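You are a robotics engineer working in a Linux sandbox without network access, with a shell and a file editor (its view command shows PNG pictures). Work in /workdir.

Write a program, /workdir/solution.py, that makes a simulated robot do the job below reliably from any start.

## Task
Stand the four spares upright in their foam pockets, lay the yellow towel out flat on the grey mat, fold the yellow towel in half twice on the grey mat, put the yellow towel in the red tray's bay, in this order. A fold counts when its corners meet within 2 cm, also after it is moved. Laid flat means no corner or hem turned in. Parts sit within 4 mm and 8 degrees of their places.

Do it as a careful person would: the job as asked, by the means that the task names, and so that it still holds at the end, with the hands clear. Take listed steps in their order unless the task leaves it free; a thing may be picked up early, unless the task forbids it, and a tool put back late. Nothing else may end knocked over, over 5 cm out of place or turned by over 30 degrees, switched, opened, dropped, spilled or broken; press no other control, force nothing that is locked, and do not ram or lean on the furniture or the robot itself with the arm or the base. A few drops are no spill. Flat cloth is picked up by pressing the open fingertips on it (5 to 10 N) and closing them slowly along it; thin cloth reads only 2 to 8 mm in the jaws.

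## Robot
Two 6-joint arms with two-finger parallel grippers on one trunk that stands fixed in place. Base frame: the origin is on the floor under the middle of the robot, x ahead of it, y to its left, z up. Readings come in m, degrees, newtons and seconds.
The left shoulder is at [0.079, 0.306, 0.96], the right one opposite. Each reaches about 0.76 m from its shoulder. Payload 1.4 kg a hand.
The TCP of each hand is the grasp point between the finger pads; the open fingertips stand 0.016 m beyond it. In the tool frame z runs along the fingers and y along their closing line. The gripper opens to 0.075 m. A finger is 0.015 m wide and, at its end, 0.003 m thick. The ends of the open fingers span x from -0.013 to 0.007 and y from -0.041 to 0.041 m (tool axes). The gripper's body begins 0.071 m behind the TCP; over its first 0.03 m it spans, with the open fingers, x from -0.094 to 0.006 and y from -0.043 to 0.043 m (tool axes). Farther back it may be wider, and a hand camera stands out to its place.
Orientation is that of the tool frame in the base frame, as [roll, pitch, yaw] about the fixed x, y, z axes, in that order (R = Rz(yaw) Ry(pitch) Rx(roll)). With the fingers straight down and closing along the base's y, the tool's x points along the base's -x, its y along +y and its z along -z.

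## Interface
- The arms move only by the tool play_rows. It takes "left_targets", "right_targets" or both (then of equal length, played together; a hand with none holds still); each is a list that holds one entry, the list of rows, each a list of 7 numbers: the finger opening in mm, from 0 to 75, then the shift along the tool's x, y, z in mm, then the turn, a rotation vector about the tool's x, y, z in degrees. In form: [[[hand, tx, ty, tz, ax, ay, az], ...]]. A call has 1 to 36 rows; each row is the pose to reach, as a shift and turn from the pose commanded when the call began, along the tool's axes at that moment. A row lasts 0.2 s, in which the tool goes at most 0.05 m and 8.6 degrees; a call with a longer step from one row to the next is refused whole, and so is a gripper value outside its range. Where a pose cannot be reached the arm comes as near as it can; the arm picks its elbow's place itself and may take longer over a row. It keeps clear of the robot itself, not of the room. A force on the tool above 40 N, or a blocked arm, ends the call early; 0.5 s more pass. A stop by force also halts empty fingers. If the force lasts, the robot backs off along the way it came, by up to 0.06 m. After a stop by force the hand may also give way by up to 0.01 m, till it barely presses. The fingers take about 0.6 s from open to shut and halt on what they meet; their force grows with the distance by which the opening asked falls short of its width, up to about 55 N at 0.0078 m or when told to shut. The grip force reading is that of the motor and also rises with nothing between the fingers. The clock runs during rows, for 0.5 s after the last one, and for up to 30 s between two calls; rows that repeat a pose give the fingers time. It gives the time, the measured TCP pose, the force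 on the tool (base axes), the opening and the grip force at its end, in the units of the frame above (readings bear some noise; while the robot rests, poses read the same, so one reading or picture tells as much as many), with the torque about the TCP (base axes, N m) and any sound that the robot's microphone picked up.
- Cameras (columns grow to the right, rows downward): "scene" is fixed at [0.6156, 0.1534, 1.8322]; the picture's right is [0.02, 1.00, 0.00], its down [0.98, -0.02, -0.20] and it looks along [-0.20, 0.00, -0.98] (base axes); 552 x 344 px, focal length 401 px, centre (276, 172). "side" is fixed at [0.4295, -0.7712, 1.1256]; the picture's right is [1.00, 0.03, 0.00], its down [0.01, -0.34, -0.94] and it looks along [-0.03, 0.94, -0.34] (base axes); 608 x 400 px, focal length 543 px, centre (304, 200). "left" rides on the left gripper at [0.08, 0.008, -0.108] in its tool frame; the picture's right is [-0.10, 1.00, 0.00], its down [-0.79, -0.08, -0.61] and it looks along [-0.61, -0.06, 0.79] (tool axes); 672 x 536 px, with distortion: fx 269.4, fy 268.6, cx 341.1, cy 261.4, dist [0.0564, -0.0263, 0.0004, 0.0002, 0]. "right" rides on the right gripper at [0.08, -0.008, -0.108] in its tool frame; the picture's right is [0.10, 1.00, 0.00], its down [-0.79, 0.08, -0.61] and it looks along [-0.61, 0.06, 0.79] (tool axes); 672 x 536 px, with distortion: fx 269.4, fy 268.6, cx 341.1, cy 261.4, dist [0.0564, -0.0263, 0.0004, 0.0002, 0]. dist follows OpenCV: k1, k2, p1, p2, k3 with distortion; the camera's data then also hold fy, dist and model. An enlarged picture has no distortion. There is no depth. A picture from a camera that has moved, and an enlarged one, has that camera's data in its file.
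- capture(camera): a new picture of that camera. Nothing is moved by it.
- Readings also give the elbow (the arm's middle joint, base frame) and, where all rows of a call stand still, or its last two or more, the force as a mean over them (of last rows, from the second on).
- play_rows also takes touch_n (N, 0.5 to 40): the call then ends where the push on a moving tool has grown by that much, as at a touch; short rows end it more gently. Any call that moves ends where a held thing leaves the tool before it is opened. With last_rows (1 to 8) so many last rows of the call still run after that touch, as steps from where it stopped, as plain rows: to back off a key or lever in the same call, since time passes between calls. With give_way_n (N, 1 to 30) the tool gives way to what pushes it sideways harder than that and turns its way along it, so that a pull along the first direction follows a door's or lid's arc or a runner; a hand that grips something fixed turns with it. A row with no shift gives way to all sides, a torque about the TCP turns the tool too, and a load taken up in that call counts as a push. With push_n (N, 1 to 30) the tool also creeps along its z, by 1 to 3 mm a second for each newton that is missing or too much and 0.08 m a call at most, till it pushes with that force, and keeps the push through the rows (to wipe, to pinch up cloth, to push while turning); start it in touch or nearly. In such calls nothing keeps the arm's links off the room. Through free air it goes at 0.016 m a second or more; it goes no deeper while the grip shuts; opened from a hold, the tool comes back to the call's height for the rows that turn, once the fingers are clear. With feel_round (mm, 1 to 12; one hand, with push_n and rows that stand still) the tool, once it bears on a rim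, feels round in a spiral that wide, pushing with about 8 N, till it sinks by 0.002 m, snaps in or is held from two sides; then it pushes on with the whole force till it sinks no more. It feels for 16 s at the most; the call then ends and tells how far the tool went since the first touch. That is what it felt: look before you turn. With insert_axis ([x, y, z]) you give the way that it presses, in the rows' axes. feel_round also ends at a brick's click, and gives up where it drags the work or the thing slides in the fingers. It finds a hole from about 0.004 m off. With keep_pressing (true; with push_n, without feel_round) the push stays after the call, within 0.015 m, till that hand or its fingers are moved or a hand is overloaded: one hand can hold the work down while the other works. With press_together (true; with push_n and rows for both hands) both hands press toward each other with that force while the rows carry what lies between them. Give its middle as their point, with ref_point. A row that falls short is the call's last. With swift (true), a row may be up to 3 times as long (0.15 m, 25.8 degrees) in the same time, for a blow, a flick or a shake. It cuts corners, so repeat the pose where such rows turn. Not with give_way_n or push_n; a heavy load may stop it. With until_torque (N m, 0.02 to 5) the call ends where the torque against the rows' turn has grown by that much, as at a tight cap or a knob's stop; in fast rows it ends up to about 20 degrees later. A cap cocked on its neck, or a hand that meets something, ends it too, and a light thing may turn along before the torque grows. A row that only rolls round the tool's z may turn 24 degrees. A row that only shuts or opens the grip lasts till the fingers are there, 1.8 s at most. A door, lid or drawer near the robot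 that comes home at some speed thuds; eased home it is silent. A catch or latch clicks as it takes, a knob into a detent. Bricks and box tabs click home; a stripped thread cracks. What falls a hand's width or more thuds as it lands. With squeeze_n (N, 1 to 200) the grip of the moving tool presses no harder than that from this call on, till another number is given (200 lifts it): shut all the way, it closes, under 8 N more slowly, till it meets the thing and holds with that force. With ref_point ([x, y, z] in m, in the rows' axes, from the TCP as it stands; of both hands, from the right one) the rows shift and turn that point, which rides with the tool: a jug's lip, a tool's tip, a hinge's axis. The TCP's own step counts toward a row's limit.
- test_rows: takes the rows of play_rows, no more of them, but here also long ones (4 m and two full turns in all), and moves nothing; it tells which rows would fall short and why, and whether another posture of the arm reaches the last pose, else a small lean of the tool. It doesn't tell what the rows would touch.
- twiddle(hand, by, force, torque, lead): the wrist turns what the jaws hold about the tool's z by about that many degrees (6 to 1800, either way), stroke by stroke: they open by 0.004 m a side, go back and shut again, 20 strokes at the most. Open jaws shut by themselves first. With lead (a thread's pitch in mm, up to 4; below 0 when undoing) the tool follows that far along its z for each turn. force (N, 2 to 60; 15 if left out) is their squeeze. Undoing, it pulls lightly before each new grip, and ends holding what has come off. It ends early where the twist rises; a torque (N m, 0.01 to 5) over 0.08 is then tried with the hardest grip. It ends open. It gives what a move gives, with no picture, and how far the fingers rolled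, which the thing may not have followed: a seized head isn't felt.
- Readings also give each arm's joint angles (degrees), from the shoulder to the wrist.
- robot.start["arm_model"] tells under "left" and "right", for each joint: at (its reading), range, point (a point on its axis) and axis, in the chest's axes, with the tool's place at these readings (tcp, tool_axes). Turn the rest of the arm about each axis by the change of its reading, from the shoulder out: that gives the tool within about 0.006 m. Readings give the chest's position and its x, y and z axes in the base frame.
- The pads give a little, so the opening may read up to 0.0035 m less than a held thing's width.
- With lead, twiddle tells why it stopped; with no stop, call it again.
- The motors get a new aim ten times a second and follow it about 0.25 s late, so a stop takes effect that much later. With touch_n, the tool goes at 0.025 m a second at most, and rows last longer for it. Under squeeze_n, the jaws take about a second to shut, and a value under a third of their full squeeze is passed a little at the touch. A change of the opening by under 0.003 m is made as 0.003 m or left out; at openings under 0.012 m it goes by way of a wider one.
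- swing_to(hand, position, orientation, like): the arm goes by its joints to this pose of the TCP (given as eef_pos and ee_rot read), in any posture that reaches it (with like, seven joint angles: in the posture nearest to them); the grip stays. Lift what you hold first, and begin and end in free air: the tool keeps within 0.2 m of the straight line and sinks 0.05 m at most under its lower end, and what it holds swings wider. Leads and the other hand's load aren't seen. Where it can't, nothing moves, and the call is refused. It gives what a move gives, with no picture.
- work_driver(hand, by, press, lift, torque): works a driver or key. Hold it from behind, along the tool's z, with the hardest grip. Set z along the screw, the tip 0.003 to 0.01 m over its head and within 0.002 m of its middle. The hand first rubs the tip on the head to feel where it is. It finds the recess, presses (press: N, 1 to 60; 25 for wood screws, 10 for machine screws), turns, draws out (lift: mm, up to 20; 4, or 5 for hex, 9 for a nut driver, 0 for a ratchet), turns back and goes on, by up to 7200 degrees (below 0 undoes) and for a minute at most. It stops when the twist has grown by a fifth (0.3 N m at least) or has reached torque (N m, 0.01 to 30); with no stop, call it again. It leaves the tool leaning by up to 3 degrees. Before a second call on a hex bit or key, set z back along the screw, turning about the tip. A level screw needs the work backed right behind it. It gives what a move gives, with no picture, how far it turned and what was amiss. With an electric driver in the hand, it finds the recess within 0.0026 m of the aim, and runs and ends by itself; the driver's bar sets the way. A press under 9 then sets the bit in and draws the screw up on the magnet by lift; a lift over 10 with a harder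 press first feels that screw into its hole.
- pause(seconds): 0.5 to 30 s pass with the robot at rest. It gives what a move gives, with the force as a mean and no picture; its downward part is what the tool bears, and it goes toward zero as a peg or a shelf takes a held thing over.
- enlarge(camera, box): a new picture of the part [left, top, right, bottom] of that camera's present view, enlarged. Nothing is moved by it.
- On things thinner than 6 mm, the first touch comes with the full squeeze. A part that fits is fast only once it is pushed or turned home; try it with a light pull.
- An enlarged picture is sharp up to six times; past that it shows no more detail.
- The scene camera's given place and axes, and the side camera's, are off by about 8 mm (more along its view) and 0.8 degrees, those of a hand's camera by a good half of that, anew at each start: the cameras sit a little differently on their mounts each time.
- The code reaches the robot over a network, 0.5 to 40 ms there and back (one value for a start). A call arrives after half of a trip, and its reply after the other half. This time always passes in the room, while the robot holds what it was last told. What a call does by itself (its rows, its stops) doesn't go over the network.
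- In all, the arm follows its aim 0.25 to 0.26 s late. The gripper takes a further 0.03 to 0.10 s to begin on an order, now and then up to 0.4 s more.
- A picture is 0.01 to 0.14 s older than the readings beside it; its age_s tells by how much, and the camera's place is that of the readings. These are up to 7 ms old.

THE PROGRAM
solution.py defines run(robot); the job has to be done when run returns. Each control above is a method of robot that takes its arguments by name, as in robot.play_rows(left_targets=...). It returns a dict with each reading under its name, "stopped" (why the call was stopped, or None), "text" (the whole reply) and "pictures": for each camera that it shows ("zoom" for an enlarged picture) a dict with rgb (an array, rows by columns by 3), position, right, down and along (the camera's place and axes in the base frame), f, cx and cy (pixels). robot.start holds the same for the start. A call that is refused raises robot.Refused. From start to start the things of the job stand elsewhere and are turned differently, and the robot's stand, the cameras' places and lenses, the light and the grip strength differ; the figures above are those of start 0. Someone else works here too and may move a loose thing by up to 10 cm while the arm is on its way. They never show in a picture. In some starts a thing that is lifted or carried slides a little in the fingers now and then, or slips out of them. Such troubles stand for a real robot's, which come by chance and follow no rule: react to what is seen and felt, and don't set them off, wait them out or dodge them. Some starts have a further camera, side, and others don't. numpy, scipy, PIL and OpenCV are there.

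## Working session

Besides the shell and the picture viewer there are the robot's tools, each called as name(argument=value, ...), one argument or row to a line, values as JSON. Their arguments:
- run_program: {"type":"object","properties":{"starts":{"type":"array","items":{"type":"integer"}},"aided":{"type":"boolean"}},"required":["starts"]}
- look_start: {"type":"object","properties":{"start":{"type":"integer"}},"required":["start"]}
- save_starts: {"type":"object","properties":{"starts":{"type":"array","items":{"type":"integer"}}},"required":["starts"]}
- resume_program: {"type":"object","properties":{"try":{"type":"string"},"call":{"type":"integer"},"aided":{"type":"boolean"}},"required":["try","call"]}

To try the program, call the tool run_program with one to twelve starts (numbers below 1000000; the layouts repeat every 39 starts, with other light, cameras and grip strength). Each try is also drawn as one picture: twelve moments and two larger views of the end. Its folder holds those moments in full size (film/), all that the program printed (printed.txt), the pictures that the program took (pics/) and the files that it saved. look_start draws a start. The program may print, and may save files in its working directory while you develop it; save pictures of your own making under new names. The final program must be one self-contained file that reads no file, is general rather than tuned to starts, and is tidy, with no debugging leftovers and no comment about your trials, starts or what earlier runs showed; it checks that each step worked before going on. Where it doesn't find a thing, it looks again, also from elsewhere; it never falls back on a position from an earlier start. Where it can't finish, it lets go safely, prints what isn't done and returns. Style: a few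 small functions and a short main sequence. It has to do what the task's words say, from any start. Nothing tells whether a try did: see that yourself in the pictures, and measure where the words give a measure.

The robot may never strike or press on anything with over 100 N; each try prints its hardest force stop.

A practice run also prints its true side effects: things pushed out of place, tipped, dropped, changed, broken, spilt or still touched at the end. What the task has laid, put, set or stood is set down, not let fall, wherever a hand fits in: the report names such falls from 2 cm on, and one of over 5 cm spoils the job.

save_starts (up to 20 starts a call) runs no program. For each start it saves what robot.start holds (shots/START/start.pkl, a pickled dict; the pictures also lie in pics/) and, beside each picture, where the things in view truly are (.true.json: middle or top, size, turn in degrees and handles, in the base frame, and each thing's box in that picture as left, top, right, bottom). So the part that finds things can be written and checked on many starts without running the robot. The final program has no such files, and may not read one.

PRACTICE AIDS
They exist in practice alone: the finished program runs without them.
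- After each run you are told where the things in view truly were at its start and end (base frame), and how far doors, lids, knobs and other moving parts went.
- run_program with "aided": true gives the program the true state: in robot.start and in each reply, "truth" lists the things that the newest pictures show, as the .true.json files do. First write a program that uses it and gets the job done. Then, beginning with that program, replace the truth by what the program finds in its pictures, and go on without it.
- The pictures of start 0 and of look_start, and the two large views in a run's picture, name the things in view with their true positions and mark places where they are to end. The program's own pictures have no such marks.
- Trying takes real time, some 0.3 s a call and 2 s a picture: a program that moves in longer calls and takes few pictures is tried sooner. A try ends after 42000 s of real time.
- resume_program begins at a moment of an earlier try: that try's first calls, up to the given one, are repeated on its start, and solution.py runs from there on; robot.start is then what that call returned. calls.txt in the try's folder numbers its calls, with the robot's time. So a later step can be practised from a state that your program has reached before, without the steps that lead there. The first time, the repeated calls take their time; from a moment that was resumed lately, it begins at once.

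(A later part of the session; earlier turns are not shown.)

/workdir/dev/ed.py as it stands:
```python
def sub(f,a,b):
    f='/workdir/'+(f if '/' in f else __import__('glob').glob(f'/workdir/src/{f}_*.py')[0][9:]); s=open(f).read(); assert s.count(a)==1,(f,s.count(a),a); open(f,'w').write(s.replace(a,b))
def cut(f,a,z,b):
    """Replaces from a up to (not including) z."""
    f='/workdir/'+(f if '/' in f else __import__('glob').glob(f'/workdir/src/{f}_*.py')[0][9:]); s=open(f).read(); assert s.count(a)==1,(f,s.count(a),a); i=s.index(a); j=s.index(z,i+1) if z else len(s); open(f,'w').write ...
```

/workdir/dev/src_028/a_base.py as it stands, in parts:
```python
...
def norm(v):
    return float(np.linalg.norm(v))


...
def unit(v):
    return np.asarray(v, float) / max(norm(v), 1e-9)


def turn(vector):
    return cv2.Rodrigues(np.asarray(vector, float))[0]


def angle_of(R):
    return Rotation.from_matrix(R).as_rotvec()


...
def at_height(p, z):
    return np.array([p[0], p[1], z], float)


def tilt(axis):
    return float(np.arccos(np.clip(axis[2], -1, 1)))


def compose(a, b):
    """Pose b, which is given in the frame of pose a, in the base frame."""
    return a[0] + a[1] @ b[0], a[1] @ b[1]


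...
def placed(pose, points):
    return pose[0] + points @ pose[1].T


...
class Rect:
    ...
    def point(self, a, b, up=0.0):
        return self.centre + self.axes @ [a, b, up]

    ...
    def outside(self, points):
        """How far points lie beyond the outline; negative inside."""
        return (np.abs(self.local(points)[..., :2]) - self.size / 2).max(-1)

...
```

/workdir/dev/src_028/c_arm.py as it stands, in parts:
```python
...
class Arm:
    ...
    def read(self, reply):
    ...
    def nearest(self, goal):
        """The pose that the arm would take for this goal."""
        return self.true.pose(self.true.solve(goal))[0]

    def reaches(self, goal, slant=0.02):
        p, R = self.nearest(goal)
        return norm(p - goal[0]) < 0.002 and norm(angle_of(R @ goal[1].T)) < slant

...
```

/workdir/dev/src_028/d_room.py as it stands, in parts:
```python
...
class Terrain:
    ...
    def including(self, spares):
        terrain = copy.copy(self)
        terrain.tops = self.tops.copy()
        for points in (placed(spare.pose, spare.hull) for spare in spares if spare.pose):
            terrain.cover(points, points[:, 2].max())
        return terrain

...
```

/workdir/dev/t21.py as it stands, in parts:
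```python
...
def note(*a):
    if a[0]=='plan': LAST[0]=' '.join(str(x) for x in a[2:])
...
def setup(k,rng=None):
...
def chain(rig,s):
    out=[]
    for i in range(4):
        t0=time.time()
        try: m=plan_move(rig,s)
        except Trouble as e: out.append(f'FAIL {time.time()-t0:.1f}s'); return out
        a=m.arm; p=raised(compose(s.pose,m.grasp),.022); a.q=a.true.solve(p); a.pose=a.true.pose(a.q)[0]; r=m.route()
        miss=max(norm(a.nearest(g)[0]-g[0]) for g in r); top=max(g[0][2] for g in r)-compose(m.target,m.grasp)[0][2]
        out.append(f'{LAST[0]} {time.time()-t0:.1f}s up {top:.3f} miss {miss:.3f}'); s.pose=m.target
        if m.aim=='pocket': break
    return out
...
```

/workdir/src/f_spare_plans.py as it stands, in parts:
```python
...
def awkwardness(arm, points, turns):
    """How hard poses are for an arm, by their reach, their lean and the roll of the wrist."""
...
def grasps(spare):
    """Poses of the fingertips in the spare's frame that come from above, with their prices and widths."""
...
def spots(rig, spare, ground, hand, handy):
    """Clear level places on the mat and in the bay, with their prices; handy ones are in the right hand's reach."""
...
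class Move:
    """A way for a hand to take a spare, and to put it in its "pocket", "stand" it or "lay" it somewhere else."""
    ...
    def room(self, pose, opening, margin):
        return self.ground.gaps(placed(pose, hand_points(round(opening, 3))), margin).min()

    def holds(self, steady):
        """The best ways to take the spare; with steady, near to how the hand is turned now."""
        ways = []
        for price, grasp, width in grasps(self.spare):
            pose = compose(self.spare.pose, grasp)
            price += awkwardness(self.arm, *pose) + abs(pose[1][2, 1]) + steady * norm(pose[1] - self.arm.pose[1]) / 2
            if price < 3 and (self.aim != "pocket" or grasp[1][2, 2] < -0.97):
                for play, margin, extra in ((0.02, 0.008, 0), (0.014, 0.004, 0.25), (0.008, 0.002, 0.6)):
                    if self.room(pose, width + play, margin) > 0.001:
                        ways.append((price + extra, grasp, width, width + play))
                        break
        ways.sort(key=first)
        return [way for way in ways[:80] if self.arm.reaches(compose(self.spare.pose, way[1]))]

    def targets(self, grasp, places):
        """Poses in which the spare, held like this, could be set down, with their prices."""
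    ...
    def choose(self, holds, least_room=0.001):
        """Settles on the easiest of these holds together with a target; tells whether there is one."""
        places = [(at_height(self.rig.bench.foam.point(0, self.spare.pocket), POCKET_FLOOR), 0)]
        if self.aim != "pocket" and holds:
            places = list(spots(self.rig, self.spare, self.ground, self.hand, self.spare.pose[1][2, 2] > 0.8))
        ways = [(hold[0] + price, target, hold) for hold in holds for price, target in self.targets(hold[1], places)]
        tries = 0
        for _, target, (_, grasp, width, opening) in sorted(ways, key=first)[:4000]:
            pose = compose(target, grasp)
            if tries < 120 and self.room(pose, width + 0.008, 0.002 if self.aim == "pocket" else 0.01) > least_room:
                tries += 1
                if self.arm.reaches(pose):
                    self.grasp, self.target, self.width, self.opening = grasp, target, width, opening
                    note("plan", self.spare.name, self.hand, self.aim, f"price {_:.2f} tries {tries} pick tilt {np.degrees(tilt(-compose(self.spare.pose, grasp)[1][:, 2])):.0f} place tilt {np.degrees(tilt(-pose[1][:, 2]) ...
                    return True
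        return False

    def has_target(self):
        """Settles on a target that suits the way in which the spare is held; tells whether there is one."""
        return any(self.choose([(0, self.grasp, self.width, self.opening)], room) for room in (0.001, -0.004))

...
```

```bash
cd /workdir; sed -i "s/        except Trouble as e: out.append(f'FAIL {time.time()-t0:.1f}s'); return out/        except Trouble as e: m=None\n        if not m: out.append(f'FAIL {time.time()-t0:.1f}s'); return out/" dev/t21.py; (python dev/t21.py 15 18 8 11 20 > /tmp/a.txt &  python dev/t21.py 23 24 25 21 10 > /tmp/b.txt; wait); cat /tmp/a.txt /tmp/b.txt | grep -v "right pocket" | cut -c1-170
```

```text
== 15 [0.54  0.185]
crimp [0.52 0.42] T0 left stand price 0.13 tries 1 pick tilt 0 place tilt 0 open 0.020 [0.375 0.04  0.751] 0.7s up 0.031 miss 0.000
flux  [0.67 0.4 ] T17 left stand price 0.93 tries 1 pick tilt 31 place tilt 45 open 0.020 [0.375  0.04   0.7517] 1.5s up 0.054 miss 0.000
solde [0.52 0.5 ] T0 left stand price 0.34 tries 1 pick tilt 0 place tilt 0 open 0.020 [0.375 0.04  0.752] 2.0s up 0.062 miss 0.000
capac [0.69 0.48] T90 FAIL 1.8s
== 18 [0.49  0.185]
crimp [0.32 0.4 ] T17 left stand price 0.53 tries 1 pick tilt 17 place tilt 0 open 0.020 [0.34  0.07  0.751] 0.8s up 0.029 miss 0.000
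flux  [0.34 0.47] T0 left stand price 0.00 tries 1 pick tilt 0 place tilt 0 open 0.020 [0.34   0.07   0.7517] 2.0s up 0.031 miss 0.000
solde [0.49 0.47] T0 left stand price 0.07 tries 1 pick tilt 0 place tilt 0 open 0.020 [0.34  0.07  0.752] 1.9s up 0.038 miss 0.000
capac [0.65 0.51] T90 FAIL 1.2s
== 8 [0.49  0.135]
crimp [0.36 0.38] T0 left stand price 0.00 tries 1 pick tilt 0 place tilt 0 open 0.020 [0.355 0.065 0.751] 0.7s up 0.031 miss 0.000
flux  [0.29 0.47] T0 left stand price 0.00 tries 1 pick tilt 0 place tilt 0 open 0.020 [0.34   0.065  0.7517] 1.8s up 0.060 miss 0.000
solde [0.62 0.39] T19 left stand price 0.74 tries 1 pick tilt 19 place tilt 34 open 0.020 [0.355 0.065 0.752] 1.2s up 0.077 miss 0.000
capac [0.43 0.33] T90 left lay price 0.13 tries 1 pick tilt 0 place tilt 0 open 0.020 [0.355 0.065 0.75 ] 1.3s up 0.033 miss 0.000
      left stand price 0.78 tries 2 pick tilt 45 place tilt 45 open 0.020 [0.31  0.095 0.76 ] 0.3s up 0.015 miss 0.000
== 11 [0.44  0.185]
crimp [0.3  0.42] T0 left stand price 0.00 tries 1 pick tilt 0 place tilt 0 open 0.020 [0.29  0.085 0.751] 0.6s up 0.076 miss 0.000
flux  [0.54 0.41] T17 left stand price 0.59 tries 1 pick tilt 17 place tilt 0 open 0.020 [0.365  0.055  0.7517] 1.9s up 0.028 miss 0.000
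solde [0.24 0.5 ] T26 left stand price 0.10 tries 1 pick tilt 4 place tilt 23 open 0.020 [0.29  0.085 0.752] 1.0s up 0.080 miss 0.000
capac [0.48 0.46] T0 left stand price 0.00 tries 1 pick tilt 0 place tilt 0 open 0.020 [0.29  0.085 0.76 ] 1.9s up 0.056 miss 0.000
== 20 [0.49  0.135]
crimp [0.47 0.39] T0 left stand price 0.00 tries 1 pick tilt 0 place tilt 0 open 0.020 [0.325 0.08  0.751] 0.6s up 0.043 miss 0.000
flux  [0.29 0.35] T19 left stand price 0.45 tries 1 pick tilt 19 place tilt 0 open 0.020 [0.325  0.08   0.7517] 0.6s up 0.036 miss 0.000
solde [0.32 0.46] T0 left stand price 0.00 tries 1 pick tilt 0 place tilt 0 open 0.020 [0.325 0.08  0.752] 1.8s up 0.048 miss 0.000
capac [0.44 0.47] T0 left stand price 0.00 tries 1 pick tilt 0 place tilt 0 open 0.020 [0.325 0.08  0.76 ] 1.9s up 0.049 miss 0.000
== 23 [0.49  0.135]
crimp [0.43 0.36] T0 left stand price 0.00 tries 1 pick tilt 0 place tilt 0 open 0.020 [0.325 0.08  0.751] 0.9s up 0.044 miss 0.000
flux  [0.31 0.34] T17 left stand price 0.37 tries 1 pick tilt 17 place tilt 0 open 0.020 [0.325  0.08   0.7517] 0.8s up 0.046 miss 0.000
solde [0.3  0.46] T0 left stand price 0.00 tries 1 pick tilt 0 place tilt 0 open 0.020 [0.325 0.08  0.752] 2.5s up 0.038 miss 0.000
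capac [0.53 0.47] T0 left stand price 0.34 tries 1 pick tilt 0 place tilt 0 open 0.020 [0.325 0.08  0.76 ] 1.8s up 0.031 miss 0.000
== 24 [0.44  0.185]
crimp [0.42 0.53] T0 left stand price 0.00 tries 1 pick tilt 0 place tilt 0 open 0.020 [0.29  0.085 0.751] 0.5s up 0.088 miss 0.000
flux  [0.35 0.39] T19 left stand price 0.41 tries 1 pick tilt 19 place tilt 0 open 0.020 [0.29   0.085  0.7517] 2.1s up 0.064 miss 0.000
solde [0.27 0.42] T0 left stand price 0.07 tries 1 pick tilt 0 place tilt 0 open 0.020 [0.29  0.085 0.752] 2.1s up 0.086 miss 0.000
capac [0.56 0.42] T0 left stand price 0.29 tries 1 pick tilt 11 place tilt 11 open 0.020 [0.29  0.085 0.76 ] 2.0s up 0.060 miss 0.000
== 25 [0.49  0.135]
crimp [0.29 0.46] T0 left stand price 0.00 tries 1 pick tilt 0 place tilt 0 open 0.020 [0.325 0.08  0.751] 0.7s up 0.048 miss 0.000
flux  [0.45 0.36] T17 left stand price 0.41 tries 1 pick tilt 17 place tilt 0 open 0.020 [0.325  0.08   0.7517] 2.0s up 0.043 miss 0.000
solde [0.6  0.42] T0 left stand price 0.40 tries 1 pick tilt 23 place tilt 23 open 0.020 [0.325 0.08  0.752] 1.6s up 0.051 miss 0.000
capac [0.47 0.45] T0 left stand price 0.00 tries 1 pick tilt 0 place tilt 0 open 0.020 [0.325 0.08  0.76 ] 1.9s up 0.031 miss 0.000
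== 21 [0.49  0.185]
crimp [0.57 0.43] T0 left stand price 0.39 tries 1 pick tilt 11 place tilt 11 open 0.020 [0.34  0.07  0.751] 0.5s up 0.056 miss 0.000
flux  [0.41 0.4 ] T0 left stand price 0.00 tries 1 pick tilt 0 place tilt 0 open 0.020 [0.34   0.07   0.7517] 1.9s up 0.031 miss 0.000
solde [0.32 0.45] T0 left stand price 0.00 tries 1 pick tilt 0 place tilt 0 open 0.020 [0.34  0.07  0.752] 1.9s up 0.049 miss 0.000
capac [0.52 0.57] T90 left lay price 1.13 tries 1 pick tilt 11 place tilt 11 open 0.014 [0.37   0.025  0.7498] 0.6s up 0.051 miss 0.000
      left stand price 0.78 tries 10 pick tilt 45 place tilt 45 open 0.020 [0.325 0.115 0.76 ] 0.3s up 0.015 miss 0.000
== 10 [0.54  0.135]
crimp [0.46 0.46] T0 left stand price 0.01 tries 1 pick tilt 0 place tilt 0 open 0.020 [0.375 0.035 0.751] 0.5s up 0.059 miss 0.000
flux  [0.37 0.46] T0 left stand price 0.00 tries 1 pick tilt 0 place tilt 0 open 0.020 [0.375  0.035  0.7517] 1.8s up 0.049 miss 0.000
solde [0.45 0.34] T24 left stand price 0.54 tries 1 pick tilt 24 place tilt 0 open 0.020 [0.375 0.035 0.752] 1.8s up 0.055 miss 0.000
capac [0.58 0.47] T0 left stand price 0.40 tries 1 pick tilt 23 place tilt 23 open 0.020 [0.375 0.035 0.76 ] 1.2s up 0.031 miss 0.000
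```

```bash
cd /workdir; cat > dev/t60.py <<'EOF'
__name__='x'; exec(open('/workdir/dev/t21.py').read())
for k in (15,18):
    rig=setup(k); s=rig.spares[3]; print(k,s.pose[0],s.pose[1][:,2]); m=Move(rig,s,'left','lay'); rows=[]
    for price,grasp,width in grasps(s):
        pose=compose(s.pose,grasp); aw=awkwardness(m.arm,*pose)+abs(pose[1][2,1])
        if aw<3:
            p,R=m.arm.nearest(pose)
            rows.append((price+aw,price,np.degrees(tilt(-pose[1][:,2])).round(),pose[1][:,2].round(2),round(pose[1][2,1],2),[round(m.room(pose,width+a,b)*1000) for a,b in ((.02,.008),(.014,.004),(.008,.002))],round(norm(p-pose[0])*1000,1),round(np.degrees(norm(angle_of(R@pose[1].T))),1)))
    for r in sorted(rows,key=first)[:12]: print('  ',round(r[0],2),*r[1:])
    H=m.holds(False); print(len(H),[ (p.round(3),round(c,2)) for p,c in spots(rig,s,m.ground,'left',False)])
    if H:
        places=list(spots(rig,s,m.ground,'left',False))
        for h in H[:3]:
            T=sorted(m.targets(h[1],places),key=first)[:3]
            print([(round(p,2),round(m.room(compose(t,h[1]),h[2]+.008,.01)*1000),m.arm.reaches(compose(t,h[1]))) for p,t in T])
EOF
python dev/t60.py
```

```text
15 [0.69   0.4845 0.75  ] [0.9885 0.1513 0.    ]
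   0.87 0 45.0 [ 0.7   0.11 -0.71] 0.0 [-3, -3, -3] 0.0 0.0
   0.9 0 34.0 [ 0.55  0.08 -0.83] 0.0 [1, 3, 3] 0.0 2.7
   1.05 0 56.0 [ 0.82  0.13 -0.56] 0.0 [-33, -33, -33] 0.0 0.0
   1.07 0 22.0 [ 0.38  0.06 -0.92] 0.0 [3, 4, 4] 0.0 13.5
   1.14 0 47.0 [ 0.67  0.29 -0.68] 0.26 [-26, -8, -7] 0.0 0.0
   1.18 0 37.0 [ 0.52  0.3  -0.8 ] 0.26 [-21, -10, -9] 0.0 1.0
   1.28 0 11.0 [ 0.19  0.03 -0.98] 0.0 [5, 5, 5] 0.1 25.6
   1.3 0 45.0 [ 0.7   0.11 -0.71] 0.0 [-15, -15, -15] 0.1 51.1
   1.3 0 47.0 [ 0.73 -0.07 -0.68] -0.26 [-8, -8, -8] 0.0 0.0
   1.33 0 37.0 [ 0.58 -0.13 -0.8 ] -0.26 [-7, -3, -2] 0.0 5.0
   1.33 0 27.0 [ 0.34  0.29 -0.89] 0.26 [-17, -4, -3] 0.0 11.8
   1.37 0.5 45.0 [ 0.7   0.11 -0.71] 0.0 [2, 2, 2] 0.0 0.0
1 [(array([0.375, 0.04 , 0.735]), np.float64(0.57)), (array([0.345, 0.07 , 0.735]), np.float64(0.71)), (array([0.465, 0.355, 0.735]), np.float64(0.76)), (array([0.465, 0.31 , 0.735]), np.float64(0.78)), (array([0.42 , 0.355, 0.735]), np.float64(0.8)), (array([0.42 , 0.31 , 0.735]), np.float64(0.82)), (array([0.51 , 0.34 , 0.735]), np.float64(0.86)), (array([0.375, 0.355, 0.735]), np.float64(0.87))]
[(np.float64(-0.23), 8, False), (np.float64(-0.18), 0, False), (np.float64(-0.16), 6, False)]
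18 [0.6492 0.5089 0.75  ] [0.9367 0.3502 0.    ]
   0.64 0 34.0 [ 0.52  0.19 -0.83] 0.0 [3, 3, 3] 0.0 0.0
   0.81 0 45.0 [ 0.66  0.25 -0.71] -0.0 [-15, -15, -15] 0.0 0.0
   0.82 0 22.0 [ 0.36  0.13 -0.92] -0.0 [4, 4, 4] 0.0 5.9
   1.02 0 56.0 [ 0.78  0.29 -0.56] 0.0 [-42, -42, -42] 0.0 0.0
   1.04 0 11.0 [ 0.18  0.07 -0.98] 0.0 [5, 5, 5] 0.1 18.1
   1.08 0 37.0 [ 0.6  -0.01 -0.8 ] -0.26 [-13, -3, -2] 0.0 0.0
   1.1 0 37.0 [ 0.45  0.4  -0.8 ] 0.26 [-4, -3, -2] 0.0 0.0
   1.14 0.5 34.0 [ 0.52  0.19 -0.83] 0.0 [8, 8, 8] 0.0 0.0
   1.15 0 47.0 [ 0.73  0.08 -0.68] -0.26 [-15, -15, -15] 0.0 0.0
   1.16 0 47.0 [ 0.6   0.42 -0.68] 0.26 [-15, -3, -2] 0.0 0.0
   1.16 0 34.0 [ 0.52  0.19 -0.83] 0.0 [2, 2, 2] 0.1 56.6
   1.17 0 27.0 [ 0.44 -0.09 -0.89] -0.26 [-24, -12, -4] 0.0 6.1
5 [(array([0.34 , 0.07 , 0.735]), np.float64(0.54)), (array([0.37 , 0.025, 0.735]), np.float64(0.56)), (array([0.325, 0.025, 0.735]), np.float64(0.61)), (array([0.295, 0.1  , 0.735]), np.float64(0.72)), (array([0.475, 0.355, 0.735]), np.float64(0.73)), (array([0.295, 0.055, 0.735]), np.float64(0.75)), (array([0.43 , 0.355, 0.735]), np.float64(0.77)), (array([0.385, 0.355, 0.735]), np.float64(0.81))]
[(np.float64(-0.38), -12, False), (np.float64(-0.36), -9, False), (np.float64(-0.33), -2, False)]
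[(np.float64(-0.38), -7, False), (np.float64(-0.36), -4, False), (np.float64(-0.33), 3, False)]
[(np.float64(-0.38), -7, False), (np.float64(-0.36), -5, False), (np.float64(-0.33), 3, False)]
```

```bash
cd /workdir; cat > /tmp/e3.py <<'EOF'
exec(open('dev/ed.py').read())
sub('f','''        return [way for way in ways[:80] if self.arm.reaches(compose(self.spare.pose, way[1]))]
''','''        slant = 0.02 if self.aim == "pocket" else 0.07
        return [way for way in ways[:80] if self.arm.reaches(compose(self.spare.pose, way[1]), slant)]
''')
cut('f','        tries = 0\n','    def has_target','''        unreached = np.zeros((0, 3, 3))
        for _, target, (_, grasp, width, opening) in sorted(ways, key=first)[:6000]:
            pose = compose(target, grasp)
            alike = np.sum(np.linalg.norm(unreached - pose[1], axis=(1, 2)) < 0.3)
            if alike < 3 and self.room(pose, width + 0.008, 0.002 if self.aim == "pocket" else 0.01) > least_room:
                if self.arm.reaches(pose):
                    self.grasp, self.target, self.width, self.opening = grasp, target, width, opening
                    note("plan", self.spare.name, self.hand, self.aim, f"price {_:.2f} tries {len(unreached)} pick tilt {np.degrees(tilt(-compose(self.spare.pose, grasp)[1][:, 2])):.0f} place tilt {np.degrees(tilt(-pose[1][:, 2])):.0f} open {opening - width:.3f}", target[0], target[1][:, 2].round(2))  #dbg
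                    return True
                unreached = np.r_[unreached, [pose[1]]]
        return False

''')
EOF
python /tmp/e3.py; cat > dev/t61.py <<'EOF'
__name__='x'; exec(open('/workdir/dev/t21.py').read())
cv2.setNumThreads(1); seed=int(sys.argv[1]); rng=np.random.default_rng(seed)
for k in map(int,sys.argv[3:]):
    rig=setup(k); B=rig.bench; home=[s.pose for s in rig.spares]
    for i in range(int(sys.argv[2])):
        for s,h in zip(rig.spares,home): s.pose=h
        j=rng.choice(4,p=[.2,.15,.15,.5]); s=rig.spares[j]; g=rig.terrain.including([o for o in rig.spares if o is not s])
        for _ in range(200):
            c=B.board.point(rng.uniform(-.2,.2),rng.uniform(-.1,.1)); R=turn(Z*rng.uniform(0,6.3))@turn((X if rng.random()<.7 else Y)*np.pi/2)
            pts=placed((c,R),s.hull*1.15); tops=g.at(pts)
            if np.ptp(tops)<.001 and tops.max()<BOARD_TOP+.001 and g.table.outside(c)<-.03: break
        c[2]=tops.max()-(s.hull@R[2]).min(); s.pose=(c,R); out=unit(at_height(c-rig.arm['left'].base,0))
        res=chain(rig,s); print(k,s.name[:5],f"r {norm((c-rig.arm['left'].base)[:2]):.2f} top.out {R[:,2]@out:.1f} z {c[2]:.3f}",[' '.join(x.split()[:2]) for x in res],[x.split('s up')[0].split()[-1] for x in res],flush=True)
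EOF
python dev/t21.py 15 18 | grep -A3 capac | cut -c1-190; (timeout 280 python dev/t61.py 1 12 15 2 9 > /tmp/a.txt & timeout 280 python dev/t61.py 2 12 18 10 14 > /tmp/b.txt; wait); cat /tmp/a.txt /tmp/b.txt | grep -c pocket;  cat /tmp/a.txt /tmp/b.txt | grep -v "pocket"
```

```text
capac [0.69 0.48] T90 left lay price 0.87 tries 42 pick tilt 45 place tilt 45 open 0.020 [0.375 0.04  0.75 ] [0.66 0.75 0.  ] 1.5s up 0.033 miss 0.000
      left lay price 0.16 tries 0 pick tilt 0 place tilt 0 open 0.020 [0.375 0.1   0.75 ] [-0.55  0.83 -0.  ] 1.5s up 0.022 miss 0.000
      left stand price 0.78 tries 0 pick tilt 45 place tilt 45 open 0.020 [0.375 0.04  0.76 ] [0. 0. 1.] 0.3s up 0.015 miss 0.000
      right pocket price 0.05 tries 0 pick tilt 0 place tilt 0 open 0.020 [ 0.38  -0.227  0.766] [0. 0. 1.] 0.2s up 0.028 miss 0.000
--
capac [0.65 0.51] T90 left lay price 0.64 tries 42 pick tilt 34 place tilt 34 open 0.020 [0.325 0.025 0.75 ] [0.62 0.78 0.  ] 1.1s up 0.031 miss 0.000
      left lay price 0.11 tries 0 pick tilt 0 place tilt 0 open 0.020 [0.325 0.085 0.75 ] [-0.78  0.62 -0.  ] 1.5s up 0.022 miss 0.000
      left stand price 0.78 tries 5 pick tilt 45 place tilt 45 open 0.020 [0.31  0.145 0.76 ] [0. 0. 1.] 0.3s up 0.015 miss 0.000
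      right pocket price 0.22 tries 0 pick tilt 11 place tilt 11 open 0.020 [ 0.33  -0.227  0.766] [0. 0. 1.] 0.3s up 0.046 miss 0.000
70
15 flux  r 0.53 top.out -1.0 z 0.765 ['FAIL 0.5s'] ['0.5s']
2 crimp r 0.52 top.out 0.5 z 0.749 ['left lay', 'left lay', 'left lay', 'right stand'] ['0.8', '0.7', '0.7', '0.3']
```

```bash
cd /workdir; rm -r dev/src_028; cp -r src dev/src_028; cp dev/aid.py dev/src_028/aid.py; python -c "import solution"; python -m pyflakes --version 2>&1 | head -1
```

```text
python3.13: No module named pyflakes
```

run_program(
  starts=[46,52,61,15,18,24,8,11,20,23,25,14],
  aided=true,
)

```text
start 46: the program ran to its end; ended at 708 s after 421 calls; force stops 0; side effects: none; picture: runs/030_start46/film.png
truly, at the start (base frame, m): small solder reel middle [0.651, 0.466, 0.761], turned 94.0 degrees; flux jar middle [0.463, 0.398, 0.761], turned -51.0 degrees; crimp box middle [0.562, 0.502, 0.76], turned -57.0 degrees; white run capacitor middle [0.497, 0.563, 0.75], turned 4.0 degrees; yellow towel middle [0.476, 0.171, 0.758], its own corners [[0.492, 0.258, 0.738], [0.549, 0.165, 0.739], [0.512, 0.021, 0.738], [0.528, 0.234, 0.765]], 26% lying open; grey mat top [0.54, 0.185, 0.735], turned -90.0 degrees; red tray's bay top [0.557, -0.145, 0.739], turned -90.0 degrees; narrow spares board middle [0.495, 0.458, 0.739], turned -85.0 degrees; red call-out tray middle [0.515, -0.145, 0.75], turned -90.0 degrees
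truly, at the end (base frame, m): small solder reel middle [0.38, -0.062, 0.758], turned 18.0 degrees; flux jar middle [0.381, -0.115, 0.758], turned -163.0 degrees; crimp box middle [0.382, -0.174, 0.757], turned -89.0 degrees; white run capacitor middle [0.38, -0.229, 0.769], turned 176.0 degrees; yellow towel middle [0.402, 0.188, 0.741], its own corners [[0.466, -0.002, 0.738], [0.463, 0.009, 0.753], [0.47, 0.374, 0.746], [0.475, 0.37, 0.74]], 51% lying open; grey mat top [0.54, 0.185, 0.735], turned -90.0 degrees; red tray's bay top [0.558, -0.145, 0.739], turned -90.0 degrees; red call-out tray middle [0.516, -0.145, 0.75], turned -90.0 degrees
Trying again: a move was stopped
Not done: the towel does not lie folded in the bay.

start 52: the program ran to its end; ended at 200 s after 151 calls; force stops 1, the hardest at 40 N; side effects: none; picture: runs/030_start52/film.png
truly, at the start (base frame, m): small solder reel middle [0.363, 0.382, 0.761], turned 0.0 degrees; flux jar middle [0.354, 0.32, 0.761], turned 161.0 degrees; crimp box middle [0.597, 0.293, 0.757], turned -68.0 degrees; white run capacitor middle [0.476, 0.473, 0.75], turned 4.0 degrees; yellow towel middle [0.476, 0.071, 0.758], its own corners [[0.492, 0.158, 0.738], [0.549, 0.065, 0.739], [0.512, -0.079, 0.738], [0.528, 0.134, 0.765]], 26% lying open; grey mat top [0.54, 0.085, 0.735], turned -90.0 degrees; red tray's bay top [0.557, -0.245, 0.739], turned -90.0 degrees; red call-out tray middle [0.515, -0.245, 0.75], turned -90.0 degrees; narrow spares board middle [0.502, 0.365, 0.739], turned -87.0 degrees
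truly, at the end (base frame, m): small solder reel middle [0.38, -0.161, 0.758], turned 11.0 degrees; flux jar middle [0.379, -0.215, 0.758], turned 95.0 degrees; crimp box middle [0.379, -0.273, 0.757], turned -89.0 degrees; white run capacitor middle [0.476, 0.473, 0.75], turned 4.0 degrees; yellow towel middle [0.476, 0.071, 0.757], its own corners [[0.492, 0.158, 0.738], [0.549, 0.065, 0.739], [0.512, -0.079, 0.738], [0.529, 0.134, 0.765]], 27% lying open; grey mat top [0.54, 0.085, 0.735], turned -90.0 degrees; red tray's bay top [0.556, -0.245, 0.739], turned -90.0 degrees; red call-out tray middle [0.514, -0.245, 0.75], turned -90.0 degrees
Trying again: a move was stopped
Trying again: a move was stopped
Trying again: a move was stopped
Trying again: a move was stopped
Trying again: a move was stopped
Not done: not all four spares stand in their pockets.
Not done: the towel does not lie folded in the bay.

start 61: the program ran to its end; ended at 533 s after 322 calls; force stops 0; side effects: none; picture: runs/030_start61/film.png
truly, at the start (base frame, m): small solder reel middle [0.294, 0.522, 0.753], turned 2.0 degrees; flux jar middle [0.619, 0.377, 0.757], turned 75.0 degrees; crimp box middle [0.476, 0.364, 0.76], turned 167.0 degrees; white run capacitor middle [0.349, 0.403, 0.772], turned 56.0 degrees; yellow towel middle [0.426, 0.121, 0.758], its own corners [[0.442, 0.208, 0.738], [0.499, 0.115, 0.739], [0.462, -0.029, 0.738], [0.478, 0.184, 0.765]], 26% lying open; grey mat top [0.49, 0.135, 0.735], turned -90.0 degrees; red tray's bay top [0.507, -0.195, 0.739], turned -90.0 degrees; red call-out tray middle [0.465, -0.195, 0.75], turned -90.0 degrees; narrow spares board middle [0.445, 0.42, 0.739], turned -90.0 degrees; blue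 t-shirt middle [0.626, 0.617, 0.781], its own corners (two of the hem, then the upper outer ends) [[0.669, 0.715, 0.737], [0.65, 0.683, 0.736], [0.586, 0.714, 0.766], [0.6, 0.713, 0.739]], the middle of its top edge [0.605, 0.558, 0.814], 12% lying open
truly, at the end (base frame, m): small solder reel middle [0.329, -0.11, 0.758], turned -51.0 degrees; flux jar middle [0.331, -0.165, 0.758], turned 19.0 degrees; crimp box middle [0.329, -0.223, 0.757], turned 90.0 degrees; white run capacitor middle [0.33, -0.276, 0.769], turned -28.0 degrees; yellow towel middle [0.496, 0.16, 0.749], its own corners [[0.507, 0.304, 0.738], [0.473, 0.201, 0.752], [0.332, 0.028, 0.742], [0.547, -0.006, 0.771]], 42% lying open; grey mat top [0.49, 0.135, 0.735], turned -90.0 degrees; red tray's bay top [0.507, -0.194, 0.739], turned -90.0 degrees; red call-out tray middle [0.465, -0.194, 0.75], turned -90.0 degrees; narrow spares board middle [0.445, 0.42, 0.739], turned -90.0 degrees
Trying again: the solder reel did not get to its pocket
Trying again: a move was stopped
Trying again: the solder reel did not get to its pocket
Trying again: a move was stopped
Not done: the towel does not lie folded in the bay.

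start 15: the program ran to its end; ended at 608 s after 384 calls; force stops 0; side effects: none; picture: runs/030_start15/film.png
truly, at the start (base frame, m): small solder reel middle [0.52, 0.495, 0.761], turned 68.0 degrees; flux jar middle [0.668, 0.397, 0.757], turned -46.0 degrees; crimp box middle [0.518, 0.42, 0.76], turned -138.0 degrees; white run capacitor middle [0.693, 0.485, 0.75], turned 95.0 degrees; yellow towel middle [0.476, 0.171, 0.758], its own corners [[0.492, 0.258, 0.738], [0.549, 0.165, 0.739], [0.512, 0.021, 0.738], [0.528, 0.234, 0.765]], 26% lying open; grey mat top [0.54, 0.185, 0.735], turned -90.0 degrees; red tray's bay top [0.557, -0.145, 0.739], turned -90.0 degrees; red call-out tray middle [0.515, -0.145, 0.75], turned -90.0 degrees; narrow spares board middle [0.495, 0.47, 0.739], turned -90.0 degrees
truly, at the end (base frame, m): small solder reel middle [0.38, -0.063, 0.758], turned -26.0 degrees; flux jar middle [0.379, -0.116, 0.758], turned -85.0 degrees; crimp box middle [0.38, -0.175, 0.757], turned 91.0 degrees; white run capacitor middle [0.381, -0.229, 0.769], turned -6.0 degrees; yellow towel middle [0.564, -0.142, 0.752], its own corners [[0.487, -0.083, 0.742], [0.469, -0.089, 0.742], [0.467, -0.081, 0.747], [0.471, -0.084, 0.76]], 26% lying open; grey mat top [0.54, 0.185, 0.735], turned -90.0 degrees; red tray's bay top [0.557, -0.146, 0.739], turned -90.0 degrees; red call-out tray middle [0.515, -0.146, 0.75], turned -90.0 degrees

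start 18: the program ran to its end; ended at 507 s after 316 calls; force stops 0; side effects: none; picture: runs/030_start18/film.png
truly, at the start (base frame, m): small solder reel middle [0.493, 0.472, 0.761], turned -3.0 degrees; flux jar middle [0.337, 0.474, 0.761], turned -114.0 degrees; crimp box middle [0.322, 0.398, 0.759], turned -171.0 degrees; white run capacitor middle [0.652, 0.51, 0.75], turned 89.0 degrees; yellow towel middle [0.426, 0.171, 0.758], its own corners [[0.442, 0.258, 0.738], [0.499, 0.165, 0.739], [0.462, 0.021, 0.738], [0.478, 0.234, 0.765]], 26% lying open; grey mat top [0.49, 0.185, 0.735], turned -90.0 degrees; red tray's bay top [0.507, -0.145, 0.739], turned -90.0 degrees; red call-out tray middle [0.465, -0.145, 0.75], turned -90.0 degrees; narrow spares board middle [0.445, 0.47, 0.739], turned -90.0 degrees
truly, at the end (base frame, m): small solder reel middle [0.326, -0.145, 0.758], turned -72.0 degrees; flux jar middle [0.336, -0.199, 0.758], turned 129.0 degrees; crimp box middle [0.347, -0.255, 0.757], turned 101.0 degrees; white run capacitor middle [0.355, -0.307, 0.769], turned 28.0 degrees; yellow towel middle [0.429, 0.224, 0.754], its own corners [[0.368, 0.22, 0.738], [0.386, 0.154, 0.738], [0.434, 0.338, 0.738], [0.423, 0.352, 0.742]], 27% lying open; grey mat top [0.49, 0.185, 0.735], turned -90.0 degrees; red tray's bay top [0.515, -0.195, 0.739], turned -80.0 degrees; red call-out tray middle [0.474, -0.203, 0.75], turned -80.0 degrees; narrow spares board middle [0.445, 0.47, 0.739], turned -90.0 degrees
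Trying again: the foam is not where it was seen
Trying again: a move was stopped
Not done: the towel does not lie folded in the bay.

start 24: the program ran to its end; ended at 514 s after 304 calls; force stops 0; side effects: none; picture: runs/030_start24/film.png
truly, at the start (base frame, m): small solder reel middle [0.271, 0.422, 0.761], turned 153.0 degrees; flux jar middle [0.346, 0.389, 0.758], turned 77.0 degrees; crimp box middle [0.415, 0.527, 0.76], turned 88.0 degrees; white run capacitor middle [0.563, 0.422, 0.772], turned -100.0 degrees; yellow towel middle [0.376, 0.171, 0.758], its own corners [[0.392, 0.258, 0.738], [0.449, 0.165, 0.739], [0.412, 0.021, 0.738], [0.428, 0.234, 0.765]], 26% lying open; grey mat top [0.44, 0.185, 0.735], turned -90.0 degrees; red tray's bay top [0.457, -0.145, 0.739], turned -90.0 degrees; red call-out tray middle [0.415, -0.145, 0.75], turned -90.0 degrees; narrow spares board middle [0.404, 0.466, 0.739], turned -90.0 degrees
truly, at the end (base frame, m): small solder reel middle [0.28, -0.06, 0.758], turned 63.0 degrees; flux jar middle [0.28, -0.115, 0.758], turned -65.0 degrees; crimp box middle [0.281, -0.173, 0.757], turned 91.0 degrees; white run capacitor middle [0.279, -0.228, 0.769], turned -174.0 degrees; yellow towel middle [0.363, 0.209, 0.741], its own corners [[0.425, 0.021, 0.742], [0.43, 0.029, 0.751], [0.426, 0.403, 0.747], [0.439, 0.39, 0.741]], 53% lying open; grey mat top [0.44, 0.185, 0.735], turned -90.0 degrees; red tray's bay top [0.457, -0.145, 0.739], turned -90.0 degrees; red call-out tray middle [0.415, -0.145, 0.75], turned -90.0 degrees; narrow spares board middle [0.404, 0.466, 0.739], turned -90.0 degrees; insulating tape middle [0.65, -0.54, 0.969], turned 0.0 degrees
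Not done: the towel does not lie folded in the bay.

start 8: the program ran to its end; ended at 578 s after 317 calls; force stops 0; side effects: co can on the floor; picture: runs/030_start8/film.png
truly, at the start (base frame, m): small solder reel middle [0.617, 0.392, 0.757], turned 79.0 degrees; flux jar middle [0.292, 0.473, 0.761], turned 38.0 degrees; crimp box middle [0.357, 0.376, 0.76], turned 46.0 degrees; white run capacitor middle [0.428, 0.325, 0.75], turned 177.0 degrees; yellow towel middle [0.426, 0.121, 0.758], its own corners [[0.442, 0.208, 0.738], [0.499, 0.115, 0.739], [0.462, -0.029, 0.738], [0.478, 0.184, 0.765]], 26% lying open; grey mat top [0.49, 0.135, 0.735], turned -90.0 degrees; red tray's bay top [0.507, -0.195, 0.739], turned -90.0 degrees; narrow spares board middle [0.443, 0.432, 0.739], turned -90.0 degrees; red call-out tray middle [0.465, -0.195, 0.75], turned -90.0 degrees
truly, at the end (base frame, m): small solder reel middle [0.617, 0.392, 0.757], turned 79.0 degrees; flux jar middle [0.292, 0.473, 0.761], turned 38.0 degrees; crimp box middle [0.362, 0.381, 0.76], turned 62.0 degrees; white run capacitor middle [0.106, 0.723, 0.015], turned 91.0 degrees; yellow towel middle [0.523, 0.142, 0.746], its own corners [[0.513, 0.283, 0.758], [0.578, 0.335, 0.748], [0.585, -0.025, 0.749], [0.592, -0.053, 0.739]], 44% lying open; grey mat top [0.49, 0.135, 0.735], turned -90.0 degrees; red tray's bay top [0.507, -0.195, 0.739], turned -90.0 degrees; red call-out tray middle [0.465, -0.195, 0.75], turned -90.0 degrees; narrow spares board middle [0.443, 0.432, 0.739], turned -90.0 degrees

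start 11: the program ran to its end; ended at 713 s after 369 calls; force stops 0; side effects: none; picture: runs/030_start11/film.png
truly, at the start (base frame, m): small solder reel middle [0.244, 0.499, 0.758], turned -39.0 degrees; flux jar middle [0.539, 0.407, 0.757], turned -98.0 degrees; crimp box middle [0.295, 0.425, 0.76], turned -58.0 degrees; white run capacitor middle [0.477, 0.458, 0.772], turned -93.0 degrees; yellow towel middle [0.376, 0.171, 0.758], its own corners [[0.392, 0.258, 0.738], [0.449, 0.165, 0.739], [0.412, 0.021, 0.738], [0.428, 0.234, 0.765]], 26% lying open; grey mat top [0.44, 0.185, 0.735], turned -90.0 degrees; red tray's bay top [0.457, -0.145, 0.739], turned -90.0 degrees; red call-out tray middle [0.415, -0.145, 0.75], turned -90.0 degrees; narrow spares board middle [0.414, 0.483, 0.739], turned -89.0 degrees; blue t-shirt middle [0.576, 0.667, 0.781], its own corners (two of the hem, then the upper outer ends) [[0.619, 0.765, 0.737], [0.6, 0.733, 0.736], [0.536, 0.764, 0.766], [0.55, 0.763, 0.739]], the middle of its top edge [0.555, 0.608, 0.814], 12% lying open
truly, at the end (base frame, m): small solder reel middle [0.244, 0.499, 0.758], turned -39.0 degrees; flux jar middle [0.614, 0.392, 0.752], turned 171.0 degrees; crimp box middle [0.295, 0.425, 0.76], turned -58.0 degrees; white run capacitor middle [0.477, 0.458, 0.772], turned -93.0 degrees; yellow towel middle [0.384, 0.213, 0.741], its own corners [[0.448, 0.396, 0.739], [0.446, 0.404, 0.749], [0.454, 0.035, 0.754], [0.457, 0.031, 0.747]], 53% lying open; grey mat top [0.44, 0.185, 0.735], turned -90.0 degrees; red tray's bay top [0.457, -0.145, 0.739], turned -90.0 degrees; red call-out tray middle [0.415, -0.145, 0.75], turned -90.0 degrees; narrow spares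 board middle [0.414, 0.484, 0.739], turned -89.0 degrees; insulating tape middle [0.65, -0.54, 0.969], turned 0.0 degrees
Trying again: the pinch missed the towel or one of its layers

start 20: the program ran to its end; ended at 694 s after 381 calls; force stops 1, the hardest at 40 N; side effects: none; picture: runs/030_start20/film.png
truly, at the start (base frame, m): small solder reel middle [0.315, 0.46, 0.761], turned 175.0 degrees; flux jar middle [0.292, 0.346, 0.758], turned -64.0 degrees; crimp box middle [0.471, 0.388, 0.76], turned 76.0 degrees; white run capacitor middle [0.445, 0.467, 0.772], turned -54.0 degrees; yellow towel middle [0.426, 0.121, 0.758], its own corners [[0.442, 0.208, 0.738], [0.499, 0.115, 0.739], [0.462, -0.029, 0.738], [0.478, 0.184, 0.765]], 26% lying open; grey mat top [0.49, 0.135, 0.735], turned -90.0 degrees; red tray's bay top [0.507, -0.195, 0.739], turned -90.0 degrees; red call-out tray middle [0.465, -0.195, 0.75], turned -90.0 degrees; narrow spares board middle [0.437, 0.423, 0.739], turned -90.0 degrees; blue t-shirt middle [0.626, 0.617, 0.781], its own corners (two of the hem, then the upper outer ends) [[0.669, 0.715, 0.737], [0.65, 0.683, 0.736], [0.586, 0.714, 0.766], [0.6, 0.713, 0.739]], the middle of its top edge [0.605, 0.558, 0.814], 12% lying open
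truly, at the end (base frame, m): small solder reel middle [0.315, 0.461, 0.761], turned 175.0 degrees; flux jar middle [0.285, 0.345, 0.758], turned -65.0 degrees; crimp box middle [0.471, 0.388, 0.76], turned 74.0 degrees; white run capacitor middle [0.445, 0.537, 0.75], turned 0.0 degrees; yellow towel middle [0.506, 0.205, 0.745], its own corners [[0.424, 0.249, 0.738], [0.541, 0.386, 0.747], [0.373, 0.123, 0.738], [0.612, 0.007, 0.747]], 49% lying open; grey mat top [0.49, 0.135, 0.735], turned -90.0 degrees; red tray's bay top [0.507, -0.195, 0.739], turned -90.0 degrees; red call-out tray middle [0.465, -0.195, 0.75], turned -90.0 degrees; narrow spares board middle [0.437, 0.424, 0.739], turned -90.0 degrees
Trying again: the towel's hem cannot be reached
Trying again: the towel's hem cannot be reached
Trying again: the towel's hem cannot be reached
Trying again: a move was stopped
Trying again: the pinch missed the towel or one of its layers
Trying again: the towel is not where it was seen
Trying again: a move was stopped
Trying again: the towel is not where it was seen
Trying again: a move was stopped
Trying again: the towel is not where it was seen

start 23: the program ran to its end; ended at 733 s after 401 calls; force stops 0; side effects: none; picture: runs/030_start23/film.png
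truly, at the start (base frame, m): small solder reel middle [0.304, 0.457, 0.761], turned -118.0 degrees; flux jar middle [0.308, 0.341, 0.757], turned -162.0 degrees; crimp box middle [0.433, 0.356, 0.76], turned 87.0 degrees; white run capacitor middle [0.53, 0.468, 0.772], turned 138.0 degrees; yellow towel middle [0.426, 0.121, 0.758], its own corners [[0.442, 0.208, 0.738], [0.499, 0.115, 0.739], [0.462, -0.029, 0.738], [0.478, 0.184, 0.765]], 26% lying open; grey mat top [0.49, 0.135, 0.735], turned -90.0 degrees; red tray's bay top [0.507, -0.195, 0.739], turned -90.0 degrees; red call-out tray middle [0.465, -0.195, 0.75], turned -90.0 degrees; narrow spares board middle [0.445, 0.42, 0.739], turned -90.0 degrees
truly, at the end (base frame, m): small solder reel middle [0.304, 0.457, 0.761], turned -118.0 degrees; flux jar middle [0.313, 0.343, 0.758], turned -155.0 degrees; crimp box middle [0.433, 0.357, 0.76], turned 87.0 degrees; white run capacitor middle [0.53, 0.468, 0.772], turned 138.0 degrees; yellow towel middle [0.439, 0.152, 0.741], its own corners [[0.579, -0.011, 0.744], [0.307, -0.031, 0.738], [0.396, 0.283, 0.74], [0.578, 0.308, 0.741]], 82% lying open; grey mat top [0.49, 0.135, 0.735], turned -90.0 degrees; red tray's bay top [0.507, -0.195, 0.739], turned -90.0 degrees; red call-out tray middle [0.465, -0.195, 0.75], turned -90.0 degrees; narrow spares board middle [0.445, 0.42, 0.739], turned -90.0 degrees
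Trying again: the towel's hem cannot be reached
Trying again: the towel's hem cannot be reached
Trying again: the towel's hem cannot be reached

start 25: the program ran to its end; ended at 728 s after 401 calls; force stops 0; side effects: none; picture: runs/030_start25/film.png
truly, at the start (base frame, m): small solder reel middle [0.598, 0.42, 0.761], turned -89.0 degrees; flux jar middle [0.453, 0.357, 0.757], turned 36.0 degrees; crimp box middle [0.287, 0.459, 0.76], turned 149.0 degrees; white run capacitor middle [0.467, 0.454, 0.772], turned 143.0 degrees; yellow towel middle [0.426, 0.121, 0.758], its own corners [[0.442, 0.208, 0.738], [0.499, 0.115, 0.739], [0.462, -0.029, 0.738], [0.478, 0.184, 0.765]], 26% lying open; grey mat top [0.49, 0.135, 0.735], turned -90.0 degrees; red tray's bay top [0.507, -0.195, 0.739], turned -90.0 degrees; red call-out tray middle [0.465, -0.195, 0.75], turned -90.0 degrees; narrow spares board middle [0.445, 0.436, 0.739], turned -90.0 degrees; blue t-shirt middle [0.626, 0.617, 0.781], its own corners (two of the hem, then the upper outer ends) [[0.669, 0.715, 0.737], [0.65, 0.683, 0.736], [0.586, 0.714, 0.766], [0.6, 0.713, 0.739]], the middle of its top edge [0.605, 0.558, 0.814], 12% lying open
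truly, at the end (base frame, m): small solder reel middle [0.599, 0.423, 0.761], turned -88.0 degrees; flux jar middle [0.498, 0.358, 0.756], turned 1.0 degrees; crimp box middle [0.288, 0.461, 0.76], turned 149.0 degrees; white run capacitor middle [0.469, 0.49, 0.772], turned 135.0 degrees; yellow towel middle [0.382, 0.163, 0.741], its own corners [[0.447, 0.352, 0.746], [0.453, 0.34, 0.741], [0.447, -0.027, 0.74], [0.445, -0.018, 0.748]], 54% lying open; grey mat top [0.49, 0.135, 0.735], turned -90.0 degrees; red tray's bay top [0.507, -0.195, 0.739], turned -90.0 degrees; red call-out tray middle [0.465, -0.195, 0.75], turned -90.0 degrees; narrow spares board middle [0.446, 0.44, 0.739], turned -90.0 degrees
Trying again: the towel's far corners are not in view

start 14: the program ran to its end; ended at 664 s after 366 calls; force stops 0; side effects: none; picture: runs/030_start14/film.png
truly, at the start (base frame, m): small solder reel middle [0.343, 0.455, 0.761], turned 37.0 degrees; flux jar middle [0.229, 0.564, 0.761], turned 179.0 degrees; crimp box middle [0.297, 0.59, 0.758], turned -174.0 degrees; white run capacitor middle [0.459, 0.476, 0.772], turned -3.0 degrees; yellow towel middle [0.326, 0.221, 0.758], its own corners [[0.342, 0.308, 0.738], [0.399, 0.215, 0.739], [0.362, 0.071, 0.738], [0.378, 0.284, 0.765]], 26% lying open; grey mat top [0.39, 0.235, 0.735], turned -90.0 degrees; red tray's bay top [0.407, -0.095, 0.739], turned -90.0 degrees; red call-out tray middle [0.365, -0.095, 0.75], turned -90.0 degrees; narrow spares board middle [0.369, 0.518, 0.739], turned -88.0 degrees
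truly, at the end (base frame, m): small solder reel middle [0.345, 0.466, 0.761], turned 42.0 degrees; flux jar middle [0.229, 0.564, 0.761], turned 179.0 degrees; crimp box middle [0.296, 0.592, 0.758], turned -175.0 degrees; white run capacitor middle [0.244, 0.318, 0.75], turned -163.0 degrees; yellow towel middle [0.378, 0.364, 0.747], its own corners [[0.442, 0.447, 0.756], [0.44, 0.459, 0.752], [0.435, 0.458, 0.747], [0.437, 0.453, 0.74]], 28% lying open; grey mat top [0.39, 0.235, 0.735], turned -90.0 degrees; red tray's bay top [0.407, -0.095, 0.739], turned -90.0 degrees; red call-out tray middle [0.365, -0.095, 0.75], turned -90.0 degrees; narrow spares board middle [0.369, 0.519, 0.739], turned -87.0 degrees; insulating tape middle [0.6, -0.49, 0.969], turned 0.0 degrees
Trying again: the hand did not get to the towel's hem
```

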